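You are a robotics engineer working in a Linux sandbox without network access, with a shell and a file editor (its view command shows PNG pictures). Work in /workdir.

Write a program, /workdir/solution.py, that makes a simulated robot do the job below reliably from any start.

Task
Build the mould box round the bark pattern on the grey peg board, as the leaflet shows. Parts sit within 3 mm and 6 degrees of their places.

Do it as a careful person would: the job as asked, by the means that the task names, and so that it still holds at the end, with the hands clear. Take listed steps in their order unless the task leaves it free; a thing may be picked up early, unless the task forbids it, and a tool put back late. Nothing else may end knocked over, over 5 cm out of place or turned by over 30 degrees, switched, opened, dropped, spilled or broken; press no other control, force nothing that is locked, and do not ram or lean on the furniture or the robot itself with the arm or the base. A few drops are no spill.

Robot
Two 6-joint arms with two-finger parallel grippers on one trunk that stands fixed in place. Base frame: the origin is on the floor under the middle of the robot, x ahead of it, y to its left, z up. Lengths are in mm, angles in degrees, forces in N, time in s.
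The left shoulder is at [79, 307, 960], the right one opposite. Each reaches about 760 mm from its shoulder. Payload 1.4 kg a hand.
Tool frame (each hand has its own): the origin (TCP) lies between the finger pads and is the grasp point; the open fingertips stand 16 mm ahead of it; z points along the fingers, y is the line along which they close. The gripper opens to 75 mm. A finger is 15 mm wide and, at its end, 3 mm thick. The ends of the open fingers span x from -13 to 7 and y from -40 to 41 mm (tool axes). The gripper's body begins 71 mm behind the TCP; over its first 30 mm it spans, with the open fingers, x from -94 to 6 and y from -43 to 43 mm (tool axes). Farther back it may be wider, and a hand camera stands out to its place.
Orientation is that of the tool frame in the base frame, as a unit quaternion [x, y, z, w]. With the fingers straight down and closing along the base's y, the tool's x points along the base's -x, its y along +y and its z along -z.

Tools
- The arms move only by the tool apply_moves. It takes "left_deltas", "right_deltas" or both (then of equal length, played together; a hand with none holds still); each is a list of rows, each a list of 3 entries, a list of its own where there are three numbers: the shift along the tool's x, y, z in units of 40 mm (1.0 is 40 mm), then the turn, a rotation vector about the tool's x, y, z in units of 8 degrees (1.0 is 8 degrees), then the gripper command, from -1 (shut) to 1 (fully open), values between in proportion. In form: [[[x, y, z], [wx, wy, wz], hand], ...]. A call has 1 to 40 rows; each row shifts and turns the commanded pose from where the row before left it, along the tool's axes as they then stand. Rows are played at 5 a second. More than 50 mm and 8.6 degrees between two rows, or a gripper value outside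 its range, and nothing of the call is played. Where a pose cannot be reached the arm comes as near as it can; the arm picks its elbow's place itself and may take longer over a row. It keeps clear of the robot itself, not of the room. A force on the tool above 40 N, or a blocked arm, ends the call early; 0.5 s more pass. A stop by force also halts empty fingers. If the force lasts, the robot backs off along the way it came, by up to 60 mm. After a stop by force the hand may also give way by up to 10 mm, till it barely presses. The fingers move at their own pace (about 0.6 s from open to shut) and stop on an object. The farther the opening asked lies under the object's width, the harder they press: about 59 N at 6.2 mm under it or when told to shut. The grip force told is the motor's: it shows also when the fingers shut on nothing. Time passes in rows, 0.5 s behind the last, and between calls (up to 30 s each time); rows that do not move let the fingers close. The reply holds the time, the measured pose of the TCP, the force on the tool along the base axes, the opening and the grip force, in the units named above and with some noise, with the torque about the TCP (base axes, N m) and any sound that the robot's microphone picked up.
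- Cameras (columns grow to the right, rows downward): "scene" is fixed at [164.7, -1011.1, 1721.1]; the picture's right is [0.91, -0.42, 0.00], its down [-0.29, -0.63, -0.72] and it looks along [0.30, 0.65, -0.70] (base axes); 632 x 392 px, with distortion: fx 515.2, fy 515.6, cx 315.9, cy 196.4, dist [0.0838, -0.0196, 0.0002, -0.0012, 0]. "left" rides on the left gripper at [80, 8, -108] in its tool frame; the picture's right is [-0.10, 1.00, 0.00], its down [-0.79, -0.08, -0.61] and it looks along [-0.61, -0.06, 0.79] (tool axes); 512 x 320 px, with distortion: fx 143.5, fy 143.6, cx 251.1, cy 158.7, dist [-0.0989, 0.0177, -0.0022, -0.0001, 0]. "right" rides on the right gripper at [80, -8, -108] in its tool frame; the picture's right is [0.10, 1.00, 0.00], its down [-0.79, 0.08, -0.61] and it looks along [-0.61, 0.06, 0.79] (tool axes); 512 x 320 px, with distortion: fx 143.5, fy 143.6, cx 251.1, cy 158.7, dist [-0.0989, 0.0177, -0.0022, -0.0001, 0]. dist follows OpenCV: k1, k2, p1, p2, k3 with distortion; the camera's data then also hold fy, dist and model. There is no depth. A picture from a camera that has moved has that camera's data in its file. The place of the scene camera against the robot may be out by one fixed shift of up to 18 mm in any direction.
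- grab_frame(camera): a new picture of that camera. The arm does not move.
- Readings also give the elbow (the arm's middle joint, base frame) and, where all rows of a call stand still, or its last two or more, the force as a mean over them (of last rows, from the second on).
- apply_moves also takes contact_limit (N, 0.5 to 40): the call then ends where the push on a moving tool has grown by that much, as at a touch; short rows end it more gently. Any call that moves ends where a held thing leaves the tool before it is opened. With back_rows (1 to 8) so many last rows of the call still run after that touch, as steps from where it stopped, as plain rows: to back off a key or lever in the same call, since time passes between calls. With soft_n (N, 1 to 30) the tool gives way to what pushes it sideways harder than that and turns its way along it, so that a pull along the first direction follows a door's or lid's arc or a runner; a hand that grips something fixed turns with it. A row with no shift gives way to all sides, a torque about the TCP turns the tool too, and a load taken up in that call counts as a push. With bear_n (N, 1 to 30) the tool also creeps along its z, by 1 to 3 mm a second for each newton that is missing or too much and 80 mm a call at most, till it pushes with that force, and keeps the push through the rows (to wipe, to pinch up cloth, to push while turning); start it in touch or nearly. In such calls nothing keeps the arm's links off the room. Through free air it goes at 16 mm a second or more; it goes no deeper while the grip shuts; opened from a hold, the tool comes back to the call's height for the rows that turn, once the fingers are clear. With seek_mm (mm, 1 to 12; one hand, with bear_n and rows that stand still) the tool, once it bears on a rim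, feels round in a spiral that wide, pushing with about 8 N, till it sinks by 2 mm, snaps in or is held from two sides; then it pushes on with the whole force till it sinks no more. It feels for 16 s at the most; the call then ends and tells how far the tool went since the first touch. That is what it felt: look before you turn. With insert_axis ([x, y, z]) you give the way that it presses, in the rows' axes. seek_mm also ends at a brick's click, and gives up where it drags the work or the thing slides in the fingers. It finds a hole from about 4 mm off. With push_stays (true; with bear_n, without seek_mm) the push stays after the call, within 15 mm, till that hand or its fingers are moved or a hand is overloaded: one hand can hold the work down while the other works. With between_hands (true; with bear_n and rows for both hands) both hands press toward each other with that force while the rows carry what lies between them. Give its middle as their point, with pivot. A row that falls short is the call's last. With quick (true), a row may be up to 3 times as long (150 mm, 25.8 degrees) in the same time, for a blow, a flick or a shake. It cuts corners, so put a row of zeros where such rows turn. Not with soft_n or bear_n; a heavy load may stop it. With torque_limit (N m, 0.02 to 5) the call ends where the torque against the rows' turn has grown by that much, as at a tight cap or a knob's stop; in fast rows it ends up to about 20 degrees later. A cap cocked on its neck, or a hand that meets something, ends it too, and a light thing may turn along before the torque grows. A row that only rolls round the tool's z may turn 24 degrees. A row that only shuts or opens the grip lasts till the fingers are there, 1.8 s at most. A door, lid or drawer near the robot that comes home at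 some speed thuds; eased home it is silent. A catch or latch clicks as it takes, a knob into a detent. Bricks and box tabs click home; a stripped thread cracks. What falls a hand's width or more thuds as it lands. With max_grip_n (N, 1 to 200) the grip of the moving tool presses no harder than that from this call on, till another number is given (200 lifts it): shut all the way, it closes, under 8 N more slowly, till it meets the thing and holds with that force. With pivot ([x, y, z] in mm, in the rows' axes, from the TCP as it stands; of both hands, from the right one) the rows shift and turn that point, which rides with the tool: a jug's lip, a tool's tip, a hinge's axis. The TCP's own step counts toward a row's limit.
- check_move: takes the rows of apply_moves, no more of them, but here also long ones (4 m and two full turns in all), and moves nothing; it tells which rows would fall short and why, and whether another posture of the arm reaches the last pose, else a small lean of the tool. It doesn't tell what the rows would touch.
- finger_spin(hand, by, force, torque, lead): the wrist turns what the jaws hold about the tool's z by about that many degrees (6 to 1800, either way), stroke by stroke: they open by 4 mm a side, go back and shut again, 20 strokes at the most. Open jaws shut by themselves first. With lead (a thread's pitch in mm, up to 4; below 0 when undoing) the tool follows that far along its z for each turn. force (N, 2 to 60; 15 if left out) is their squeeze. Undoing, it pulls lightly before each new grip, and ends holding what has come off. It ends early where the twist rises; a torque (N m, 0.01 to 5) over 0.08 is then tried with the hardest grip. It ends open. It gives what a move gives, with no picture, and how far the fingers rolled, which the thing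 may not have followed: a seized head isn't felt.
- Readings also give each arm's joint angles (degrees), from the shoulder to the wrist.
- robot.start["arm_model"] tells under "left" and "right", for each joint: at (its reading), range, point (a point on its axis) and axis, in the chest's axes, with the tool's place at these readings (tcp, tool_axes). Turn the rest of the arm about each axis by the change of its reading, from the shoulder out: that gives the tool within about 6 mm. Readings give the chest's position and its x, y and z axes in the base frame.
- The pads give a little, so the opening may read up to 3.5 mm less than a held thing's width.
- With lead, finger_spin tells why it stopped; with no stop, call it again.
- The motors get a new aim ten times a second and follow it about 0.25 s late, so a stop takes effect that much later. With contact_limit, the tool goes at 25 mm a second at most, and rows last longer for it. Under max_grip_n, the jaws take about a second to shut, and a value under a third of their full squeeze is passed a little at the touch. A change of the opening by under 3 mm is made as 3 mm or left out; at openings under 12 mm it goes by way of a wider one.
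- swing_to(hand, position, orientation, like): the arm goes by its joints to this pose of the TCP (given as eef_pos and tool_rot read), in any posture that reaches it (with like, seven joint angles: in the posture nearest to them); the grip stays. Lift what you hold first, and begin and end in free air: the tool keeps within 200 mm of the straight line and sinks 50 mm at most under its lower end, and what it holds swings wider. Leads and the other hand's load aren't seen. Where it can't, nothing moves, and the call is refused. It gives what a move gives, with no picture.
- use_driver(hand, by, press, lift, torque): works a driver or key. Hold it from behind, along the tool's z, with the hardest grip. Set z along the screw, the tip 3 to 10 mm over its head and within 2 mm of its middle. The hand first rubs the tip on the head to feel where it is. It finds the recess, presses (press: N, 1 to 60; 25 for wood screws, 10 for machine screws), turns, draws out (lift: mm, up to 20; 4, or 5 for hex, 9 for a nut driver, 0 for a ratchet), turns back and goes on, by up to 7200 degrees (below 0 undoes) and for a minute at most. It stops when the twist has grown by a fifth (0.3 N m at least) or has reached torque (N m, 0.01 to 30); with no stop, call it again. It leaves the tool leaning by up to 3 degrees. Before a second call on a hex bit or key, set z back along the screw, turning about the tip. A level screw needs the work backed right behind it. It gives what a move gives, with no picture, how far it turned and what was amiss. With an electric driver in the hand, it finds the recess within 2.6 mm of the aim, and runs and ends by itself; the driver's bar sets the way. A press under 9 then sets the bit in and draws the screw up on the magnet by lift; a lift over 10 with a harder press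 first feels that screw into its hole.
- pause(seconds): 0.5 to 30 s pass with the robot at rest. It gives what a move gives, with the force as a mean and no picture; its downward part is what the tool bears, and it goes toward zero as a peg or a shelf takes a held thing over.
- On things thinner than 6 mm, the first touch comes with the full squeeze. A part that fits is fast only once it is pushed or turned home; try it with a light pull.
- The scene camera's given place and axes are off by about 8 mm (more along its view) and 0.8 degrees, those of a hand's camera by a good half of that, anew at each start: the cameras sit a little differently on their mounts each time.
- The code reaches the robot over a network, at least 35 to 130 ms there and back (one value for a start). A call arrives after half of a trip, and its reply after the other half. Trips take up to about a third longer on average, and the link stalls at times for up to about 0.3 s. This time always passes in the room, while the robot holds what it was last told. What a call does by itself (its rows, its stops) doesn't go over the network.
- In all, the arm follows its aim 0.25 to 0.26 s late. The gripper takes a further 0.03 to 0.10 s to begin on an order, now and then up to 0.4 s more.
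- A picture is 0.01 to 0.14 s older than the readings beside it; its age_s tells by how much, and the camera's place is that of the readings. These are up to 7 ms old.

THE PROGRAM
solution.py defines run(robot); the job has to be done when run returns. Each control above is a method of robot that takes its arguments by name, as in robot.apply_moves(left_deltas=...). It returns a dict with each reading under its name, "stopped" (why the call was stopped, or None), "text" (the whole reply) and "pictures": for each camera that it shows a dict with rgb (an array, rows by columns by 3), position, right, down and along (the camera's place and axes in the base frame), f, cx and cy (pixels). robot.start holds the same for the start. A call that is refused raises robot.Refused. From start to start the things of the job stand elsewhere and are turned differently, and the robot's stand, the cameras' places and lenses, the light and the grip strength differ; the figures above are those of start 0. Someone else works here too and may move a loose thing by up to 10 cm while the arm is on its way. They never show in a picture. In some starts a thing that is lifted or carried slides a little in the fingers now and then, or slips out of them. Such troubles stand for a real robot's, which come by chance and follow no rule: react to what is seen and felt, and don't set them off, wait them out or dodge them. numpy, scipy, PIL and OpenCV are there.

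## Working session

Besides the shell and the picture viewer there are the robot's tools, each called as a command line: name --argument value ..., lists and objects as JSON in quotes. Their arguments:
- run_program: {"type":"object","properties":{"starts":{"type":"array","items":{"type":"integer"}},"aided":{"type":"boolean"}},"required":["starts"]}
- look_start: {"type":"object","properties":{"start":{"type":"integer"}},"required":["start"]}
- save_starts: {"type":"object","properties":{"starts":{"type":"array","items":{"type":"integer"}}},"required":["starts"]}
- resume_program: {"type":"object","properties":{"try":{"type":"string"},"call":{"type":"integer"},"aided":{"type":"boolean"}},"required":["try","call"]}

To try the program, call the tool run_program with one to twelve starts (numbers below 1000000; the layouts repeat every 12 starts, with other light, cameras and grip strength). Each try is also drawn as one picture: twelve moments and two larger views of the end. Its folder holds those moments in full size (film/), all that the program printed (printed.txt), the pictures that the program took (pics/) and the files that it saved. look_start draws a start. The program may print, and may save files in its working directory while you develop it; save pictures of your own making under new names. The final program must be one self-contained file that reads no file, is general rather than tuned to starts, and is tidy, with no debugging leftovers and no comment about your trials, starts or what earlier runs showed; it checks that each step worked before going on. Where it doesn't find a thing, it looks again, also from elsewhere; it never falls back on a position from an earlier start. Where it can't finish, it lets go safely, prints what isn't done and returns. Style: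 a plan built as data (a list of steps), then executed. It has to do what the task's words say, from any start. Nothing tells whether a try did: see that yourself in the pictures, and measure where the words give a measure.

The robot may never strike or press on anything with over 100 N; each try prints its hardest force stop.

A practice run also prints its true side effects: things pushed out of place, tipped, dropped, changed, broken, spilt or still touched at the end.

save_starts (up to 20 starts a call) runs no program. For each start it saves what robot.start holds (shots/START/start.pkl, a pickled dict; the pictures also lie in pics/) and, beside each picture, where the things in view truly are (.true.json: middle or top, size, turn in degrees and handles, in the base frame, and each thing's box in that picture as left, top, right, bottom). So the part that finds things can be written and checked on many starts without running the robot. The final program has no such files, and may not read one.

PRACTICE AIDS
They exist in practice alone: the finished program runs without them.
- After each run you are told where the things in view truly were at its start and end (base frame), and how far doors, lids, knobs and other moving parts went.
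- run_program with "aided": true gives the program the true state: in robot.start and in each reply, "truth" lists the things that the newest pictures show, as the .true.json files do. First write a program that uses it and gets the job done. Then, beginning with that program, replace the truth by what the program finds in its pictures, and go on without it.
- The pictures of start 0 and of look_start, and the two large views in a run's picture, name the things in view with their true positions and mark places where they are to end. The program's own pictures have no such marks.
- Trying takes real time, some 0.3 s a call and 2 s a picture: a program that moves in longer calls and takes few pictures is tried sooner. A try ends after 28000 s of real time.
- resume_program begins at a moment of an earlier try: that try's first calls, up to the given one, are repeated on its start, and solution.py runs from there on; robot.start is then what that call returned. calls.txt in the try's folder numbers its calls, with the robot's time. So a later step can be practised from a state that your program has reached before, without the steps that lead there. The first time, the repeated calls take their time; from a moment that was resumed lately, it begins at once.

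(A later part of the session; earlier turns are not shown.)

```bash
cd /workdir && cat src/c_vision.py src/d_world.py
```

```text
# --------------------------------------------------------------------------- vision


def sample(image, uv):
    uv = uv.astype(np.float32)
    return cv2.remap(image, uv[..., 0], uv[..., 1], cv2.INTER_CUBIC, borderMode=cv2.BORDER_REPLICATE)


def blur(image, sigma):
    return cv2.GaussianBlur(image, (0, 0), sigma)


class View:
    """One picture of a hand's camera, with its colours measured against the table's."""

    def __init__(self, picture, arm):
        self.lens = {key: picture[key] for key in ("f", "fy", "cx", "cy", "dist")}
        self.rgb = np.asarray(picture["rgb"])
        self.arm, self.joints, self.lag, self.opening = arm, arm.joints, arm.lag, arm.opening
        self.free, self.free_between, self.colour, self.hands, self.tensors = None, None, None, [], {}

    def project(self, points):
        lens = self.lens
        k1, k2, p1, p2, k3 = lens["dist"]
        depth = np.maximum(points[..., 2], 1.0)
        x, y = np.clip(points[..., 0] / depth, -6, 6), np.clip(points[..., 1] / depth, -6, 6)
        r = x * x + y * y
        scale = 1 + r * (k1 + r * (k2 + r * k3))
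        return np.stack([lens["f"] * (x * scale + 2 * p1 * x * y + p2 * (r + 2 * x * x)) + lens["cx"],
                         lens["fy"] * (y * scale + p1 * (r + 2 * y * y) + 2 * p2 * x * y) + lens["cy"]], -1)

    def shows(self, points, mask=None):
        """Pixels of points in the camera's frame, and which of them the hand leaves free."""
        uv = self.project(points)
        mask = self.free if mask is None else mask
        pixel = np.clip(np.rint(uv), 0, [mask.shape[1] - 1, mask.shape[0] - 1]).astype(int)
        return uv, mask[pixel[..., 1], pixel[..., 0]] & (points[..., 2] > 15)

    def mask_hand(self, mount):
        """Marks the pixels that the hand covers, and those of its near finger faces alone."""
        to_camera, half = inv(mount), self.opening / 2
        masks = np.zeros((2,) + self.rgb.shape[:2], np.uint8)
        body = [[7, -half - 24, -58], [7, half + 24, -58], [-10, half + 24, -150], [-10, -half - 24, -150]]
        for side, (inner, outer) in zip((-1, 1), finger_outlines(self.opening)):
            rim = [[7, side * half, -60], [7, side * half, 16]]
            for mask, outlines in zip(masks, ([np.r_[inner[::-1], outer], np.r_[rim, outer]], [np.r_[rim, outer]])):
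                for outline in outlines + [np.array(body)]:
                    dense = np.concatenate([np.linspace(a, b, 4) for a, b in zip(outline, np.roll(outline, -1, 0))])
                    cv2.fillPoly(mask, [np.rint(self.project(apply(to_camera, dense))).astype(np.int32)], 1)
        masks[:, :1] = masks[:, -1:] = masks[:, :, :1] = masks[:, :, -1:] = 1
        self.free, self.free_between = (cv2.dilate(m, np.ones((5, 5), np.uint8)) == 0 for m in masks)

    def balance(self, wood):
        """Channels: lightness, blueness and redness; the table reads about (1, 0, 0)."""
        r, g, b = np.moveaxis(self.rgb.astype(np.float32) / np.float32(wood), -1, 0)
        self.colour = np.dstack([(r + g + b) / 3, b - r, 1.5 * (r + 0.4 * b - 1.4 * g)])

    def edge_map(self, scale):
        """The colour gradient's structure tensor at a scale in pixels."""
        if scale not in self.tensors:
            smooth = blur(self.colour, scale)
            gain = np.hypot(scale, 1.0) * 2.5 / 8
            gx, gy = cv2.Sobel(smooth, -1, 1, 0) * gain, cv2.Sobel(smooth, -1, 0, 1) * gain
            self.tensors[scale] = np.dstack([(gx * gx).sum(-1), (gx * gy).sum(-1), (gy * gy).sum(-1)])
        return self.tensors[scale]


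def hidden(eye, points, boxes, grow):
    """Which points lie behind one of the boxes, seen from the eye."""
    rays = points - eye
    rays = np.where(abs(rays) < 1e-9, 1e-9, rays)
    a, b = (boxes[:, None, 0] - grow - eye) / rays, (boxes[:, None, 1] + grow - eye) / rays
    enter, leave = np.minimum(a, b).max(-1), np.maximum(a, b).min(-1)
    return ((enter < leave) & (enter < 1) & (leave > 0)).any(0)


@dataclass
class Sight:
    """A view, what may stand in its way (poses in its frame, with boxes), and the pixels that count."""
    view: View
    blockers: list
    mask: np.ndarray = None


@dataclass
class EdgePoints:
    edge: np.ndarray
    place: np.ndarray
    uv: np.ndarray
    normal: np.ndarray
    trust: np.ndarray

    def __len__(self):
        return len(self.edge)


def edge_points(sight, shape, T):
    """Points about 2 px apart on the edges that the view shows of a shape at T (camera frame)."""
    view, eye = sight.view, inv(T)[:3, 3]
    toward = unit(eye - (shape.start + shape.end) / 2)
    front, also = (toward * shape.face).sum(1) > 0, (toward * shape.other).sum(1) > 0
    edges = np.nonzero(np.choose(shape.kind, [front | also, front & also, front ^ also, front]))[0]
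    span = shape.end[edges] - shape.start[edges]
    middle = apply(T, shape.start[edges] + span / 2)
    pixels = np.clip(norm(view.project(middle + 0.01 * span @ T[:3, :3].T) - view.project(middle)) * 100, 0.01, 300)
    margin = np.where((shape.kind[edges] == DRAWN) | (norm(span) < 5), 0, 1.0)
    counts = np.rint(np.maximum(pixels - 2 * margin, 0) / 2 + 0.2).astype(int)
    owner = np.repeat(np.arange(len(edges)), counts)
    rank = np.arange(len(owner)) - np.repeat(np.cumsum(counts) - counts, counts)
    part = (margin[owner] + (rank + 0.5) / counts[owner] * (pixels - 2 * margin)[owner]) / pixels[owner]
    places = shape.start[edges][owner] + part[:, None] * span[owner]
    uv, seen = view.shows(apply(T, places), sight.mask)
    seen &= ~hidden(eye, places, shape.boxes, -0.3)
    for place, boxes in sight.blockers:
        relative = inv(place) @ T
        seen &= ~hidden(apply(relative, eye), apply(relative, places), boxes, 0.2)
    edge, places, uv = edges[owner][seen], places[seen], uv[seen]
    along = unit(view.project(apply(T, places + 0.1 * unit(span[owner][seen]))) - uv)
    return EdgePoints(edge, places, uv, np.c_[along[:, 1], -along[:, 0]], shape.trust[edge])


def pixel_jacobian(view, T, places):
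    """How the pixels of places move with a twist of the shape in its own frame."""
    uv = view.project(apply(T, places))
    return np.stack([(view.project(apply(T @ twist(e * 1e-3), places)) - uv) * 1e3 for e in np.eye(6)], -1)


def edge_scores(view, points, shifts, scale):
    """How well the points lie on edges of the picture, for each set of pixel shifts."""
    uv = (points.uv + shifts).astype(np.float32)
    xx, xy, yy = np.moveaxis(cv2.remap(view.edge_map(scale), uv[..., 0], uv[..., 1], cv2.INTER_LINEAR), -1, 0)
    nx, ny = points.normal.T
    across = np.maximum(xx * nx * nx + 2 * xy * nx * ny + yy * ny * ny, 0)
    strength = np.sqrt(across)
    return (strength / (strength + 0.12) * (across / (xx + yy + 1e-5)) ** 2) @ points.trust / points.trust.sum()


def search_pose(sights, shape, poses, spread, rng):
    """The move of a shape, drawn from the spread (a covariance), that suits all views; and how wide the search began."""
    root, total, move, widest = np.linalg.cholesky(spread + 1e-9 * np.eye(6)), np.zeros(6), EYE, 0.0
    for width in (1.5, 0.7, 0.35, 0.17, 0.08):
        draws = np.r_[np.zeros((1, 6)), rng.normal(size=(1200, 6)) * width]
        scores, count, coarsest = 0, 0, 0
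        for sight, T in zip(sights, poses):
            points = edge_points(sight, shape, T @ move)
            if len(points) >= 8:
                J = pixel_jacobian(sight.view, T @ move, points.place) @ root
                blurred = width * np.median(norm(np.einsum("ni,nij->nj", points.normal, J)))
                scale = 0.7 if blurred < 3 else 1.4 if blurred < 7 else 2.8
                shifts = (draws @ J.reshape(-1, 6).T).reshape(len(draws), -1, 2)
                scores += edge_scores(sight.view, points, shifts, scale) * np.sqrt(len(points))
                count, coarsest = count + np.sqrt(len(points)), max(coarsest, blurred)
        widest = max(widest, coarsest)
        if coarsest < 0.5:
            break
        best = draws[np.argmax(scores / count - 0.002 * norm(total + draws) ** 2)]
        move, total = move @ twist(root @ best), total + best
    return move, widest


def edge_offsets(view, points, reach):
    """For each point, the offsets along its normal of the three strongest colour edges."""
    steps = np.arange(-reach - 1, reach + 1.01, 0.5)
    line = points.uv[:, None] + steps[None, :, None] * points.normal[:, None]
    along = points.normal[:, None, ::-1] * [1, -1]
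    profile = sum(sample(view.colour, line + k * along) for k in (-0.8, 0, 0.8)) / 3
    slope = norm(profile[:, 2:] - profile[:, :-2])
    inner = slope[:, 1:-1]
    peaks = np.where((inner >= slope[:, :-2]) & (inner > slope[:, 2:]), inner, 0)
    order, rows = np.argsort(-peaks, 1)[:, :3], np.arange(len(points))[:, None]
    a, b, c = slope[rows, order], slope[rows, order + 1], slope[rows, order + 2]
    offsets = steps[order + 2] + 0.5 * np.clip(0.5 * (a - c) / np.minimum(a - 2 * b + c, -1e-9), -1, 1)
    strength = peaks[rows, order]
    return offsets, np.where(strength > np.maximum(0.4 * strength[:, :1], 0.02), strength, 0)


@dataclass
class Fit:
    """A shape's pose in a camera's frame, with the edges' evidence as a quadratic about it."""
    pose: np.ndarray
    information: np.ndarray
    gradient: np.ndarray
    support: float
    points: EdgePoints
    weights: np.ndarray

    @property
    def merit(self):
        """The share of the edges that the picture bears out, less for only a few."""
        return self.support * len(self.points) / (len(self.points) + 6)


def fit_pose(sight, shape, expected, spread):
    """Fits a shape to the view's edges near its expected pose; None if too little shows."""
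    rng, best = np.random.default_rng(0), None
    for attempt in range(6):
        move, width = search_pose([sight], shape, [expected], spread, rng)
        fit = refine_pose(sight, shape, expected @ move, expected, spread)
        if fit and (best is None or fit.merit > best.merit):
            best = fit
        if width < 4 + 3 * attempt or best and best.merit > 0.68:
            break
    return best


def refine_pose(sight, shape, T, expected, spread):
    view, prior = sight.view, np.linalg.inv(2 * spread + 1e-8 * np.eye(6))
    for reach in (2.5, 1.5, 1.5):
        points = edge_points(sight, shape, T)
        if len(points) < 8:
            return None
        offsets, strength = edge_offsets(view, points, reach)
        J = np.einsum("ni,nij->nj", points.normal, pixel_jacobian(view, T, points.place))
        variance = 0.3 ** 2 + 0.25 ** 2 * np.bincount(points.edge)[points.edge] / 2
        away, step, rows = untwist(inv(expected) @ T), np.zeros(6), np.arange(len(points))
        for limit in (reach, 0.8 * reach, 1.1):
            misses = np.where(strength > 0, (J @ step)[:, None] - offsets, 9)
            nearest = abs(misses).argmin(1)
            errors, found = misses[rows, nearest], strength[rows, nearest]
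            weights = np.maximum(1 - (errors / limit) ** 2, 0) ** 2 * found ** 2 / (found ** 2 + 0.05 ** 2)
            scaled = J * (weights * points.trust / variance)[:, None]
            change = -np.linalg.solve(scaled.T @ J + prior, scaled.T @ errors + prior @ (away + step))
            step, errors = step + change, errors + J @ change
        T = T @ twist(step)
    return Fit(T, scaled.T @ J, scaled.T @ errors, weights @ points.trust / points.trust.sum(), points, weights)


# ---------------------------------------------------------------------- world model

TABLE_HEIGHT = 740.0
# How far a joint's command leads before the joint overcomes its friction.
PLAY = np.array([0.28, 0.8, 0.6, 0.48, 0.46, 0.4])
# An arm's true joint angles differ from the readings by: a fixed offset, sag under gravity, backlash against
# the motion, backlash with gravity, a share of the angle itself, flex under a push, and a rest that changes
# with the posture.
ERROR_MEAN = np.array([[0.08, 0.82, -0.66, -0.41, 0.2, 0.5], [0, -0.01, 0.09, 0.27, 0.04, 0],
                       [-0.16, -0.04, -0.01, -0.02, -0.07, -0.04], [0, 0, 0, 0.08, 0.05, 0.18],
                       [0, 0.58, 0.27, 0.11, -0.19, 0], [-0.06, -0.1, -0.07, -0.06, -0.06, -0.04], [0, 0, 0, 0, 0, 0]])
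ERROR_SPREAD = np.array([[0.6, 0.3, 0.4, 2.4, 1.9, 2.3], [0, 0.015, 0.025, 0.06, 0.1, 0],
                         [0.02, 0.02, 0.01, 0.01, 0.02, 0.02], [0, 0, 0, 0.04, 0.03, 0.05],
                         [0.1, 0.15, 0.15, 0.15, 0.15, 0.05], [0.04, 0.04, 0.03, 0.03, 0.04, 0.03],
                         [0.08, 0.07, 0.06, 0.09, 0.1, 0.09]])
JITTER = np.array([0.06, 0.03, 0.03, 0.05, 0.04, 0.04])
# Its shoulder is a little off and tilted, and this largely cancels the joints' errors at the fingertips.
BASE_MEAN, BASE_SPREAD = [-2.3, 0, 0, 0, -0.8, 0], [11, 4, 0.7, 0.1, 0.12, 0.05]
USUAL_JOINTS, TIP_SPREAD = np.array([0.0, 35, 80, 55, 0, 0]), 6.0
MOUNT_SPREAD = [3.5, 4, 6, 0.4, 0.4, 0.4]
FIT_FLOOR = np.diag(np.square([0.15, 0.15, 0.15, 0.05, 0.05, 0.05]))


@dataclass(eq=False)
class Thing:
    """A part or fixture; its pose is kept against its parent: a thing, an arm, or None for the table.

    seat: the pose that it is known to sit in.  misses: the last views in a row that failed to show it.
    votes: the evidence for each of its twins; None until it is first found.
    """
    kind: str
    slot: slice
    local: np.ndarray = None
    parent: object = None
    seat: np.ndarray = None
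    lost: bool = True
    misses: int = 0
    votes: np.ndarray = None

    @property
    def shape(self):
        return SHAPES[self.kind]

    @property
    def held(self):
        return isinstance(self.parent, Arm)

    def edge_on(self, view):
        """Whether the view's own hand holds it by its faces, so that the view cannot show it slide."""
        return self.parent is view.arm and "wall" in self.kind and view.opening < 20

    @property
    def stands(self):
        return not self.lost and not self.held and (self.parent is None or self.parent.stands)


class World:
    """A Kalman filter over the table's height, the arms' errors and the things' poses."""

    def __init__(self):
        self.state, self.cover = np.zeros(0), np.zeros((0, 0))
        self.table_slot = self.allot([0], [4])
        self.arm_slot = {hand: self.allot(ERROR_MEAN.ravel(), ERROR_SPREAD.ravel()) for hand in SIDE}
        self.base_slot = {hand: self.allot(BASE_MEAN, BASE_SPREAD) for hand in SIDE}
        self.mount_slot = {hand: self.allot(np.zeros(6), MOUNT_SPREAD) for hand in SIDE}
        self.last_joints = {hand: np.zeros(6) for hand in SIDE}
        self.things = []
        for hand in SIDE:
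            T, J = self.locate_tool(hand, USUAL_JOINTS, np.zeros(6))
            H = (adjoint(inv(T)) @ J)[:3]
            self.cover -= self.cover @ H.T @ np.linalg.solve(H @ self.cover @ H.T + TIP_SPREAD ** 2 * np.eye(3), H @ self.cover)

    def allot(self, mean, spread):
        size = len(self.state)
        self.state = np.r_[self.state, mean]
        self.cover = np.pad(self.cover, (0, len(mean)))
        self.cover[size:, size:] = np.diag(np.square(spread))
        return slice(size, len(self.state))

    def add(self, kind):
        self.things.append(Thing(kind, self.allot(np.zeros(6), np.zeros(6)), EYE))

    def put(self, thing, T, spread, parent=None):
        """Starts a thing afresh at T; spread is six deviations in its own frame, or a covariance."""
        thing.parent, thing.local = parent, inv(self.locate(parent)[0]) @ T
        thing.seat, thing.lost, thing.misses = None, False, 0
        self.state[thing.slot] = self.cover[thing.slot] = self.cover[:, thing.slot] = 0
        self.loosen(thing, spread)

    def loosen(self, thing, spread):
        spread = np.asarray(spread, float)
        self.cover[thing.slot, thing.slot] += spread if spread.ndim == 2 else np.diag(spread ** 2)

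    def riders(self, thing):
        """Everything that sits on a thing, or on something that does."""
        return [item for rider in self.things if rider.parent is thing for item in [rider] + self.riders(rider)]

    def assembly(self, thing):
        """A thing with all that is seated on it, and their joint shape."""
        group = [thing] + [rider for rider in self.riders(thing) if rider.seat is not None]
        return group, joined([(item.shape, self.relative(item, thing)[0]) for item in group]) if group[1:] else thing.shape

    def of_kind(self, *kinds):
        return [thing for thing in self.things if thing.kind in kinds]

    @property
    def table(self):
        return TABLE_HEIGHT + self.state[self.table_slot][0]

    def mount(self, hand):
        return camera_mount(hand) @ twist(self.state[self.mount_slot[hand]])

    def base(self, hand):
        """Takes poses of the arm as it is built to where they truly are."""
        return pose(shoulder(hand)) @ twist(self.state[self.base_slot[hand]]) @ pose(-shoulder(hand))

    def offsets(self, hand):
        return self.state[self.arm_slot[hand]][:6]

    def joint_errors(self, hand, joints, lag):
        """True joint angles less the readings, and the factors of the error terms in them."""
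        torque = gravity_torques(*joint_frames(hand, joints))
        factors = np.array([np.ones(6), torque, np.tanh(lag / 0.15), np.tanh(torque / 0.05),
                            np.sin((joints - USUAL_JOINTS) * DEG), lag - np.clip(lag, -PLAY, PLAY), np.ones(6)])
        return (factors * self.state[self.arm_slot[hand]].reshape(-1, 6)).sum(0), factors

    def locate_tool(self, hand, joints, lag):
        errors, factors = self.joint_errors(hand, joints, lag)
        points, axes, T = joint_frames(hand, joints + errors)
        screws = adjoint(self.base(hand)) @ np.c_[np.cross(points, axes) * DEG, axes].T
        J = np.zeros((6, len(self.state)))
        J[:, self.arm_slot[hand]] = np.tile(screws, len(factors)) * factors.ravel()
        J[:, self.base_slot[hand]] = adjoint(self.base(hand) @ pose(shoulder(hand)))
        return self.base(hand) @ T, J

    def locate(self, item):
        """The pose of the table, a thing, a hand or a view's camera, and its Jacobian by the state."""
        if item is None:
            J = np.zeros((6, len(self.state)))
            J[2, self.table_slot] = 1
            return pose(self.table * UP), J
        if isinstance(item, Thing):
            T, J = self.locate(item.parent)
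            T = T @ item.local @ twist(self.state[item.slot])
            J[:, item.slot] += adjoint(T)
        elif isinstance(item, View):
            hand = item.arm.hand
            T, J = self.locate_tool(hand, item.joints, item.lag)
            T = T @ self.mount(hand)
            J[:, self.mount_slot[hand]] += adjoint(T)
        else:
            T, J = self.locate_tool(item.hand, item.joints, item.lag)
        return T, J

    def pose(self, item):
        return self.locate(item)[0]

    def relative(self, item, frame):
        """The item's pose in the frame, and the Jacobian of its twist in its own axes."""
        (A, JA), (B, JB) = self.locate(item), self.locate(frame)
        return inv(B) @ A, adjoint(inv(A)) @ (JA - JB)

    def spread(self, item, frame):
        J = self.relative(item, frame)[1]
        return J @ self.cover @ J.T

    def begin(self, view):
        """Lets the posture's share of the arm's error change before a new picture is used."""
        hand = view.arm.hand
        rest = slice(self.arm_slot[hand].stop - 6, self.arm_slot[hand].stop)
        kept = np.exp(-norm(view.joints - self.last_joints[hand]) / 60)
        kept = np.minimum(kept, np.sqrt(1 - (JITTER / ERROR_SPREAD[-1]) ** 2))
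        self.last_joints[hand] = view.joints
        self.state[rest] *= kept
        self.cover[rest] *= kept[:, None]
        self.cover[:, rest] *= kept
        self.cover[rest, rest] += np.diag((1 - kept ** 2) * ERROR_SPREAD[-1] ** 2)

    def blockers(self, view, but):
        to_camera = inv(self.pose(view))
        return view.hands + [(to_camera @ self.pose(thing), thing.shape.boxes) for thing in self.things
                             if thing not in but and (thing.stands or thing.held)]

    def absorb(self, item, view, fit, gate=30.0):
        """Updates the state with a fit of the item, unless the fit is too surprising."""
        soften = np.linalg.inv(np.eye(6) + fit.information @ FIT_FLOOR)
        return self.update(item, view, fit.pose, soften @ fit.information, soften @ fit.gradient, gate)

    def fasten(self, thing, seat, play):
        """Notes that a thing sits in a seat of its parent, with this much play."""
        thing.seat = seat
        self.update(thing, thing.parent, seat, np.diag(1 / np.square(play)), np.zeros(6), np.inf)

    def update(self, item, frame, measured, information, gradient, gate):
        values, vectors = np.linalg.eigh((information + information.T) / 2)
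        roots, rows = np.sqrt(values[values > 1e-5]), vectors[:, values > 1e-5].T
        before = self.state.copy()
        for _ in range(3):
            T, J = self.relative(item, frame)
            residual = roots * (rows @ untwist(inv(measured) @ T)) + rows @ gradient / roots
            H = roots[:, None] * (rows @ J)
            innovation = H @ (self.state - before) - residual
            weight = np.linalg.inv(H @ self.cover @ H.T + np.eye(len(roots)))
            gain = self.cover @ H.T @ weight
            self.state = before + gain @ innovation
        if innovation @ weight @ innovation > gate:
            self.state = before
            return False
        self.cover -= gain @ H @ self.cover
        self.cover = (self.cover + self.cover.T) / 2
        for thing in self.things:
            thing.local = thing.local @ twist(self.state[thing.slot])
            self.state[thing.slot] = 0
        return True
```

```bash
cd /workdir && cat src/e_arm.py src/f_eyes.py
```

```text
# ------------------------------------------------------------------------------ arms

FULL_OPENING = 75.0


def grip_for(opening):
    return float(np.clip(2 * opening / FULL_OPENING - 1, -1, 1))


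class Arm:
    """Moves the true tool, making up for the arm's errors and for the friction in its joints."""

    def __init__(self, robot, world, hand):
        self.robot, self.world, self.hand = robot, world, hand
        self.play, self.grip, self.load, self.adrift = np.array([PLAY, PLAY]), 1.0, None, False
        self.read(robot.start)
        self.command = self.joints

    def read(self, reply):
        hand, mirror = self.hand, -SIDE[self.hand]
        self.angles = a = list(reply[hand + "_joint angles"])
        direct = np.array([mirror * a[0], a[1], a[3], a[4], mirror * (a[5] - 90), mirror * a[6]])
        tool = pose(reply[hand + "_eef_pos"], Rotation.from_quat(reply[hand + "_tool_rot"]).as_matrix())
        self.joints = direct + np.clip((inverse(hand, tool)[0] - direct) / 2, -0.05, 0.05)
        self.opening = reply[hand + "_gripper_width"]

    @property
    def lag(self):
        return self.command - self.joints

    @property
    def strained(self):
        """Whether something holds the arm back."""
        return (abs(self.lag) - PLAY).max() > 2

    @property
    def true_joints(self):
        return self.joints + self.world.joint_errors(self.hand, self.joints, self.lag)[0]

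    @property
    def tool(self):
        return self.tool_at(self.true_joints)

    def tool_at(self, joints):
        return self.world.base(self.hand) @ forward(self.hand, joints)

    def joints_for(self, tools):
        return inverse(self.hand, inv(self.world.base(self.hand)) @ tools)[0]

    def margin(self, tools):
        """How far poses lie inside the arm's range, in mm of reach or degrees of a joint."""
        q, spare = inverse(self.hand, inv(self.world.base(self.hand)) @ tools)
        offsets = self.world.offsets(self.hand)
        room = np.minimum(q - JOINT_LOW - np.maximum(offsets, 0), JOINT_HIGH + np.minimum(offsets, 0) - q)
        return np.minimum(spare, np.delete(room, 2, -1).min(-1))

    def eased(self, T):
        """T, or the pose nearest to it that the arm reaches by leaning the tool outward."""
        across = np.cross(unit((T[:3, 3] - shoulder(self.hand)) * [1, 1, 0]), UP)
        for lean in range(0, 40, 2):
            tilted = pose(T[:3, 3], Rotation.from_rotvec(across * lean * DEG).as_matrix() @ T[:3, :3])
            if self.margin(tilted) > 3:
                return tilted
        raise Failure(f"the {self.hand} arm cannot get there")

    def send(self, commands, rest=0):
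        """Plays commanded joint angles as rows, and then some rows that stand still."""
        rows, last, before = [], self.command, forward(self.hand, self.command)
        for command in commands:
            command = np.clip(command, JOINT_LOW - 2, JOINT_HIGH + 2)
            step = untwist(inv(before) @ forward(self.hand, command))
            count = int(max(norm(step[:3]) / 45, norm(step[3:]) / 8)) + 1
            for q in np.linspace(last, command, count + 1)[1:]:
                after = forward(self.hand, q)
                step, before = untwist(inv(before) @ after), after
                rows.append((q, [list(step[:3] / 40), list(step[3:] / 8), self.grip]))
            last = command
        rows += [(last, [[0, 0, 0], [0, 0, 0], self.grip])] * rest
        for first in range(0, len(rows), 40):
            batch = rows[first:first + 40]
            reply = self.robot.apply_moves(**{self.hand + "_deltas": [row for _, row in batch]})
            self.read(reply)
            self.command = self.joints if reply["stopped"] else batch[-1][0]
            if reply["stopped"]:
                self.adrift = True
                raise Failure(f"the {self.hand} arm {reply['stopped']}")

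    def follow(self, path, learn=True, rest=0):
        """Takes the true joints along a path; a joint that turns back first crosses its play."""
        start, now, lag, commands = self.joints, self.true_joints, self.lag, []
        for goal in path:
            way = np.sign(goal - now) * (abs(goal - now) > 0.05)
            play = np.where(way > 0, self.play[1], self.play[0])
            lag = np.where(way != 0, way * np.maximum(way * lag, 0.9 * play), lag)
            now = np.where(way != 0, goal, now)
            commands.append(now - self.world.joint_errors(self.hand, now, lag)[0] + lag)
        self.send(commands, rest)
        turned = (self.joints - start) * np.sign(self.lag) > 0.08
        for j in np.nonzero(turned & learn)[0]:
            side = int(self.lag[j] > 0)
            self.play[side, j] += 0.6 * (np.clip(abs(self.lag[j]), 0.3 * PLAY[j], 2.2 * PLAY[j]) - self.play[side, j])

    def line(self, goal, step=20.0, learn=True):
        """Moves the tool in a straight line."""
        start = self.tool
        change = untwist(inv(start) @ goal)
        count = int(max(norm(change[:3]) / step, norm(change[3:]) / 5)) + 1
        path = np.array([between(start, goal, k / count) for k in range(1, count + 1)])
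        if self.margin(goal) < 0:
            raise Failure(f"the {self.hand} arm cannot reach that far")
        self.follow(self.joints_for(path), learn)

    def settle(self, goal, point=(0, 0, 0), within=0.45, upward=0.25):
        """Trims the joints until a point of the tool stands over its place; last with the wrist alone."""
        goal = inv(self.world.base(self.hand)) @ goal
        for attempt in range(12):
            points, axes, tool = joint_frames(self.hand, self.true_joints)
            place = apply(tool, point)
            miss = np.r_[apply(goal, point) - place, untwist(pose(turn=goal[:3, :3] @ tool[:3, :3].T))[3:]]
            weights = np.array([1, 1, upward, 0.7, 0.7, 1.2])
            allowed = within + 0.06 * attempt
            if norm(miss[:2]) < allowed and norm((miss * weights)[2:]) < 0.45 + allowed or self.strained:
                return
            J = np.c_[np.cross(axes, place - points) * DEG, axes].T * weights[:, None]
            for used in ([3, 4, 5], [0, 3, 4, 5], [1, 3, 4, 5], [0, 1, 3, 4, 5], list(range(6))):
                change = np.zeros(6)
                change[used] = np.linalg.lstsq(J[:, used], miss * weights, rcond=None)[0]
                if norm(J @ change - miss * weights) < 0.3 + 0.05 * attempt:
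                    break
            self.follow([self.true_joints + change], rest=1)

    def swing(self, goal, lowest=lambda tool: np.inf):
        """Moves by the joints, lifted wherever lowest(tool), the room under the hand, is negative."""
        start, end = self.true_joints, self.joints_for(goal)
        count = int(max(norm(goal[:3, 3] - self.tool[:3, 3]) / 36, abs(end - start).max() / 7)) + 1
        path = np.linspace(start, end, count + 1)[1:]
        for q in path[:-1]:
            tool = self.tool_at(q)
            lifted = raised(tool, max(0, -lowest(tool)))
            if self.margin(lifted) > 0:
                q[:] = self.joints_for(lifted)
        self.follow(path, learn=False)
        self.anchor()

    def anchor(self):
        """Gives the command anew as an absolute pose, since rows only add to it."""
        T = forward(self.hand, self.command)
        try:
            self.read(self.robot.swing_to(hand=self.hand, position=list(T[:3, 3]), like=self.angles,
                                          orientation=list(Rotation.from_matrix(T[:3, :3]).as_quat())))
            self.adrift = False
        except self.robot.Refused:
            pass

    def relax(self):
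        """Takes the strain out of the joints."""
        self.send([self.joints])

    def open_to(self, opening):
        self.grip = grip_for(opening)
        self.send([], rest=3)


# ------------------------------------------------------------------ following things

FAINT_FIT, GOOD_FIT, SURE_FIT = 0.36, 0.52, 0.58
SLACKS = 3, 8, 18
PADS = np.array([[x, 0, z] for x, z in ((0, 0), (0, 8), (0, 14), (-12, 4), (6, 4))], float)
TWIN_SPREAD = np.diag(np.square([0.2, 0.2, 0.2, 0.2, 0.2, 0.2]))
TABLE_GRID = np.stack(np.meshgrid(np.arange(370, 700, 9.0), np.arange(-480, 250, 9.0), [0.0]), -1).reshape(-1, 3)


def on_table(shift, turn):
    """A covariance, in the table's axes, for something that slides and turns on it."""
    return np.diag(np.square([shift, shift, 0.05, 0.03, 0.03, turn]))


def in_hand(shift, turn):
    """A covariance, in the tool's axes, for something that slides and turns between the pads."""
    return np.diag(np.square([shift, 0.1, shift, 0.15, turn, 0.15]))


def seen_from(T, covariance):
    """A covariance given in some frame, in the frame T within it."""
    A = adjoint(inv(T))
    return A @ covariance @ A.T


def evidence(fits):
    return sum((fit.support - FAINT_FIT) * len(fit.points) ** 0.5 for fit in fits.values())


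class Eyes:
    """Takes pictures and keeps the world model in step with them."""

    def __init__(self, robot, world, arms):
        self.robot, self.world, self.arms = robot, world, arms
        self.views, self.wood, self.finger_fits = [], {}, dict.fromkeys(SIDE, 0)

    def photograph(self, arms):
        """A view from each of these hands; the arms creep, so their readings are taken afresh."""
        reply = self.robot.pause(seconds=0.5)
        for arm in self.arms:
            arm.read(reply)
        views = [View(self.robot.grab_frame(camera=arm.hand)["pictures"][arm.hand], arm) for arm in arms]
        for view in self.views:
            view.tensors.clear()
        for view in views:
            self.prepare(view)
        self.views = self.views[:14] + self.views[14:][-30:] + views
        return views

    def prepare(self, view):
        """Masks the hands and balances the colours; the first views of the fingers also fix the camera's mount."""
        world, arm = self.world, view.arm
        world.begin(view)
        view.mask_hand(world.mount(arm.hand))
        view.balance(self.table_colour(view))
        view.hands = [(world.relative(other, view)[0], hand_boxes(other.opening)) for other in self.arms if other is not arm]
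        if self.finger_fits[arm.hand] < 12 and arm.load is None and arm.opening > 25:
            fit = fit_pose(Sight(view, [], np.ones_like(view.free)), fingers_shape(arm.opening),
                           world.relative(arm, view)[0], world.spread(arm, view))
            if fit and fit.support > SURE_FIT and world.absorb(arm, view, fit):
                self.finger_fits[arm.hand] += 1
                view.mask_hand(world.mount(arm.hand))

    def table_colour(self, view):
        uv, seen = view.shows(apply(self.world.relative(None, view)[0], TABLE_GRID))
        colours = view.rgb[uv[seen, 1].astype(int), uv[seen, 0].astype(int)].astype(float)
        r, g, b = colours.T
        colours = colours[(r > 1.05 * g) & (g > 1.12 * b) & (g > 0.74 * r)]
        if len(colours) > 100:
            light = colours.sum(1)
            self.wood[view.arm.hand] = np.median(colours[light >= np.percentile(light, 40)], 0)
        return self.wood.get(view.arm.hand, np.percentile(view.rgb.reshape(-1, 3), 80, axis=0))

    def slack(self, thing, amount):
        """How a thing may have moved unseen, as a covariance in its own axes."""
        if thing.held:
            return seen_from(thing.local, in_hand(amount, min(amount, 12)))
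        size = norm(thing.shape.high[:2] - thing.shape.low[:2])
        return seen_from(pose(turn=self.world.pose(thing)[:3, :3]), on_table(amount, min(amount, 12) * min(1.2, 70 / size)))

    def sight(self, view, group):
        return Sight(view, self.world.blockers(view, group), view.free_between if view.arm.load in group else None)

    def fits(self, views, thing, move=EYE, slack=0.0):
        """Fits of a thing after a move, in the views that show enough of it; with slack, of all that is seated on it too."""
        world = self.world
        group, shape = world.assembly(thing) if slack else ([thing], thing.shape)
        fits = {view: fit_pose(self.sight(view, group), shape, world.relative(thing, view)[0] @ move,
                               world.spread(thing, view) + self.slack(thing, min(slack, 1.5))) for view in views}
        return {view: fit for view, fit in fits.items() if fit and len(fit.points) >= 25}

    def search(self, views, thing, slack):
        """Accounts (worth, slack, fits) of how a thing has moved unseen; in the fingers it mostly sinks."""
        world, rng, accounts = self.world, np.random.default_rng(0), []
        group, shape = world.assembly(thing)
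        sunk = pose(-slack * world.pose(thing)[2, :3] * (thing.held and slack > 5))
        sights, poses = [self.sight(view, group) for view in views], [world.relative(thing, view)[0] @ sunk for view in views]
        spread = self.slack(thing, slack) + world.spread(thing, views[0])
        for _ in range(1 + slack // 5):
            move = search_pose(sights, shape, poses, spread, rng)[0]
            surprise = untwist(move) @ np.linalg.solve(spread, untwist(move))
            pinched = not thing.held or distance(PADS, thing.local @ sunk @ move, shape.boxes).min() < 3
            fits = self.fits(views, thing, sunk @ move, slack) if surprise < 14 and pinched else {}
            if any(fit.support > GOOD_FIT for fit in fits.values()):
                accounts.append((evidence(fits) - 0.1 * surprise - 0.02 * slack, slack, fits))
        return accounts

    def accept(self, thing, fits, slack=0.0):
        """Updates the world with the fits that are good enough, and gives their views."""
        before = self.world.cover.copy()
        self.world.loosen(thing, self.slack(thing, slack))
        fits = {view: fit for view, fit in sorted(fits.items(), key=lambda item: -item[1].support)
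                if fit.support > (GOOD_FIT if thing.edge_on(view) else FAINT_FIT) and self.world.absorb(thing, view, fit)}
        if not fits:
            self.world.cover = before
        telling = {view: fit for view, fit in fits.items() if not thing.edge_on(view)}
        if telling and thing.seat is None and len(twins(thing.kind)) > 1:
            self.vote(thing, telling)
        return list(telling)

    def vote(self, thing, fits):
        """Weighs a thing against its twins, and takes it for one of them once the views clearly say so."""
        world, poses = self.world, twins(thing.kind)
        for view, fit in fits.items():
            sight = self.sight(view, [thing])
            others = [refine_pose(sight, thing.shape, fit.pose @ twin, fit.pose @ twin, TWIN_SPREAD) for twin in poses]
            if all(others):
                lead = np.array([other.support - others[0].support for other in others])
                thing.votes = np.maximum(thing.votes + lead * len(fit.points) ** 0.5, -4)
        if thing.votes.max() > 1:
            twin = poses[thing.votes.argmax()]
            spread = seen_from(twin, world.spread(thing, thing.parent) + self.slack(thing, 1))
            world.put(thing, world.pose(thing) @ twin, spread, thing.parent)
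            thing.votes = np.zeros(len(poses))

    def track(self, views, thing, slacks=()):
        """True if the thing is seen about where it should be, False if not, None if the views cannot tell."""
        shape = thing.shape
        views = [view for view in views
                 if norm(apply(self.world.relative(thing, view)[0], shape.middle)) < 400 + norm(shape.middle - shape.low)]
        first = self.fits(views, thing)
        telling = [fit for view, fit in first.items() if not thing.edge_on(view)]
        if not telling:
            self.accept(thing, first)
            return None
        plain = all(fit.support > GOOD_FIT for fit in telling)
        seen = plain and not thing.held and self.accept(thing, first)
        if not seen:
            accounts = [(max(evidence(first), 0) + 0.9, 0, first)]
            accounts += [account for slack in slacks[:2 if plain else 3] for account in self.search(views, thing, slack)]
            seen = any(self.accept(thing, fits, slack) for _, slack, fits in sorted(accounts, key=lambda item: -item[0]))
        thing.misses = 0 if seen else thing.misses + any(len(fit.points) >= 60 for fit in telling)
        return bool(seen)

    def look(self, arms, *focus):
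        """Takes pictures and tells of each thing whether it shows; those in focus are also sought near by."""
        views, seen = self.photograph(arms), {}
        for thing in sorted(self.world.things, key=lambda thing: (thing.parent is not None, -norm(thing.shape.high - thing.shape.low))):
            if thing.stands or thing.held:
                sought = thing in focus or thing.misses and thing.seat is None
                seen[thing] = self.track(views, thing, SLACKS if sought else ())
                thing.lost = thing.misses >= 3 and thing.seat is None and not thing.held
        return seen

    def bare(self, points):
        """Where the pictures show the bare table."""
        wood, shown = np.zeros(len(points)), np.zeros(len(points))
        for view in self.views:
            camera = self.world.pose(view)
            local = apply(inv(camera), points)
            uv, seen = view.shows(local)
            seen &= norm(local) < 2 * (camera[2, 3] - self.world.table)
            light, blue, red = sample(view.colour, uv[None])[0].T
            wood += seen & (light > 0.62) & (abs(blue) < 0.1) & (abs(red) < 0.07)
            shown += seen
        return (wood >= 2) & (wood > 0.3 * shown)
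```

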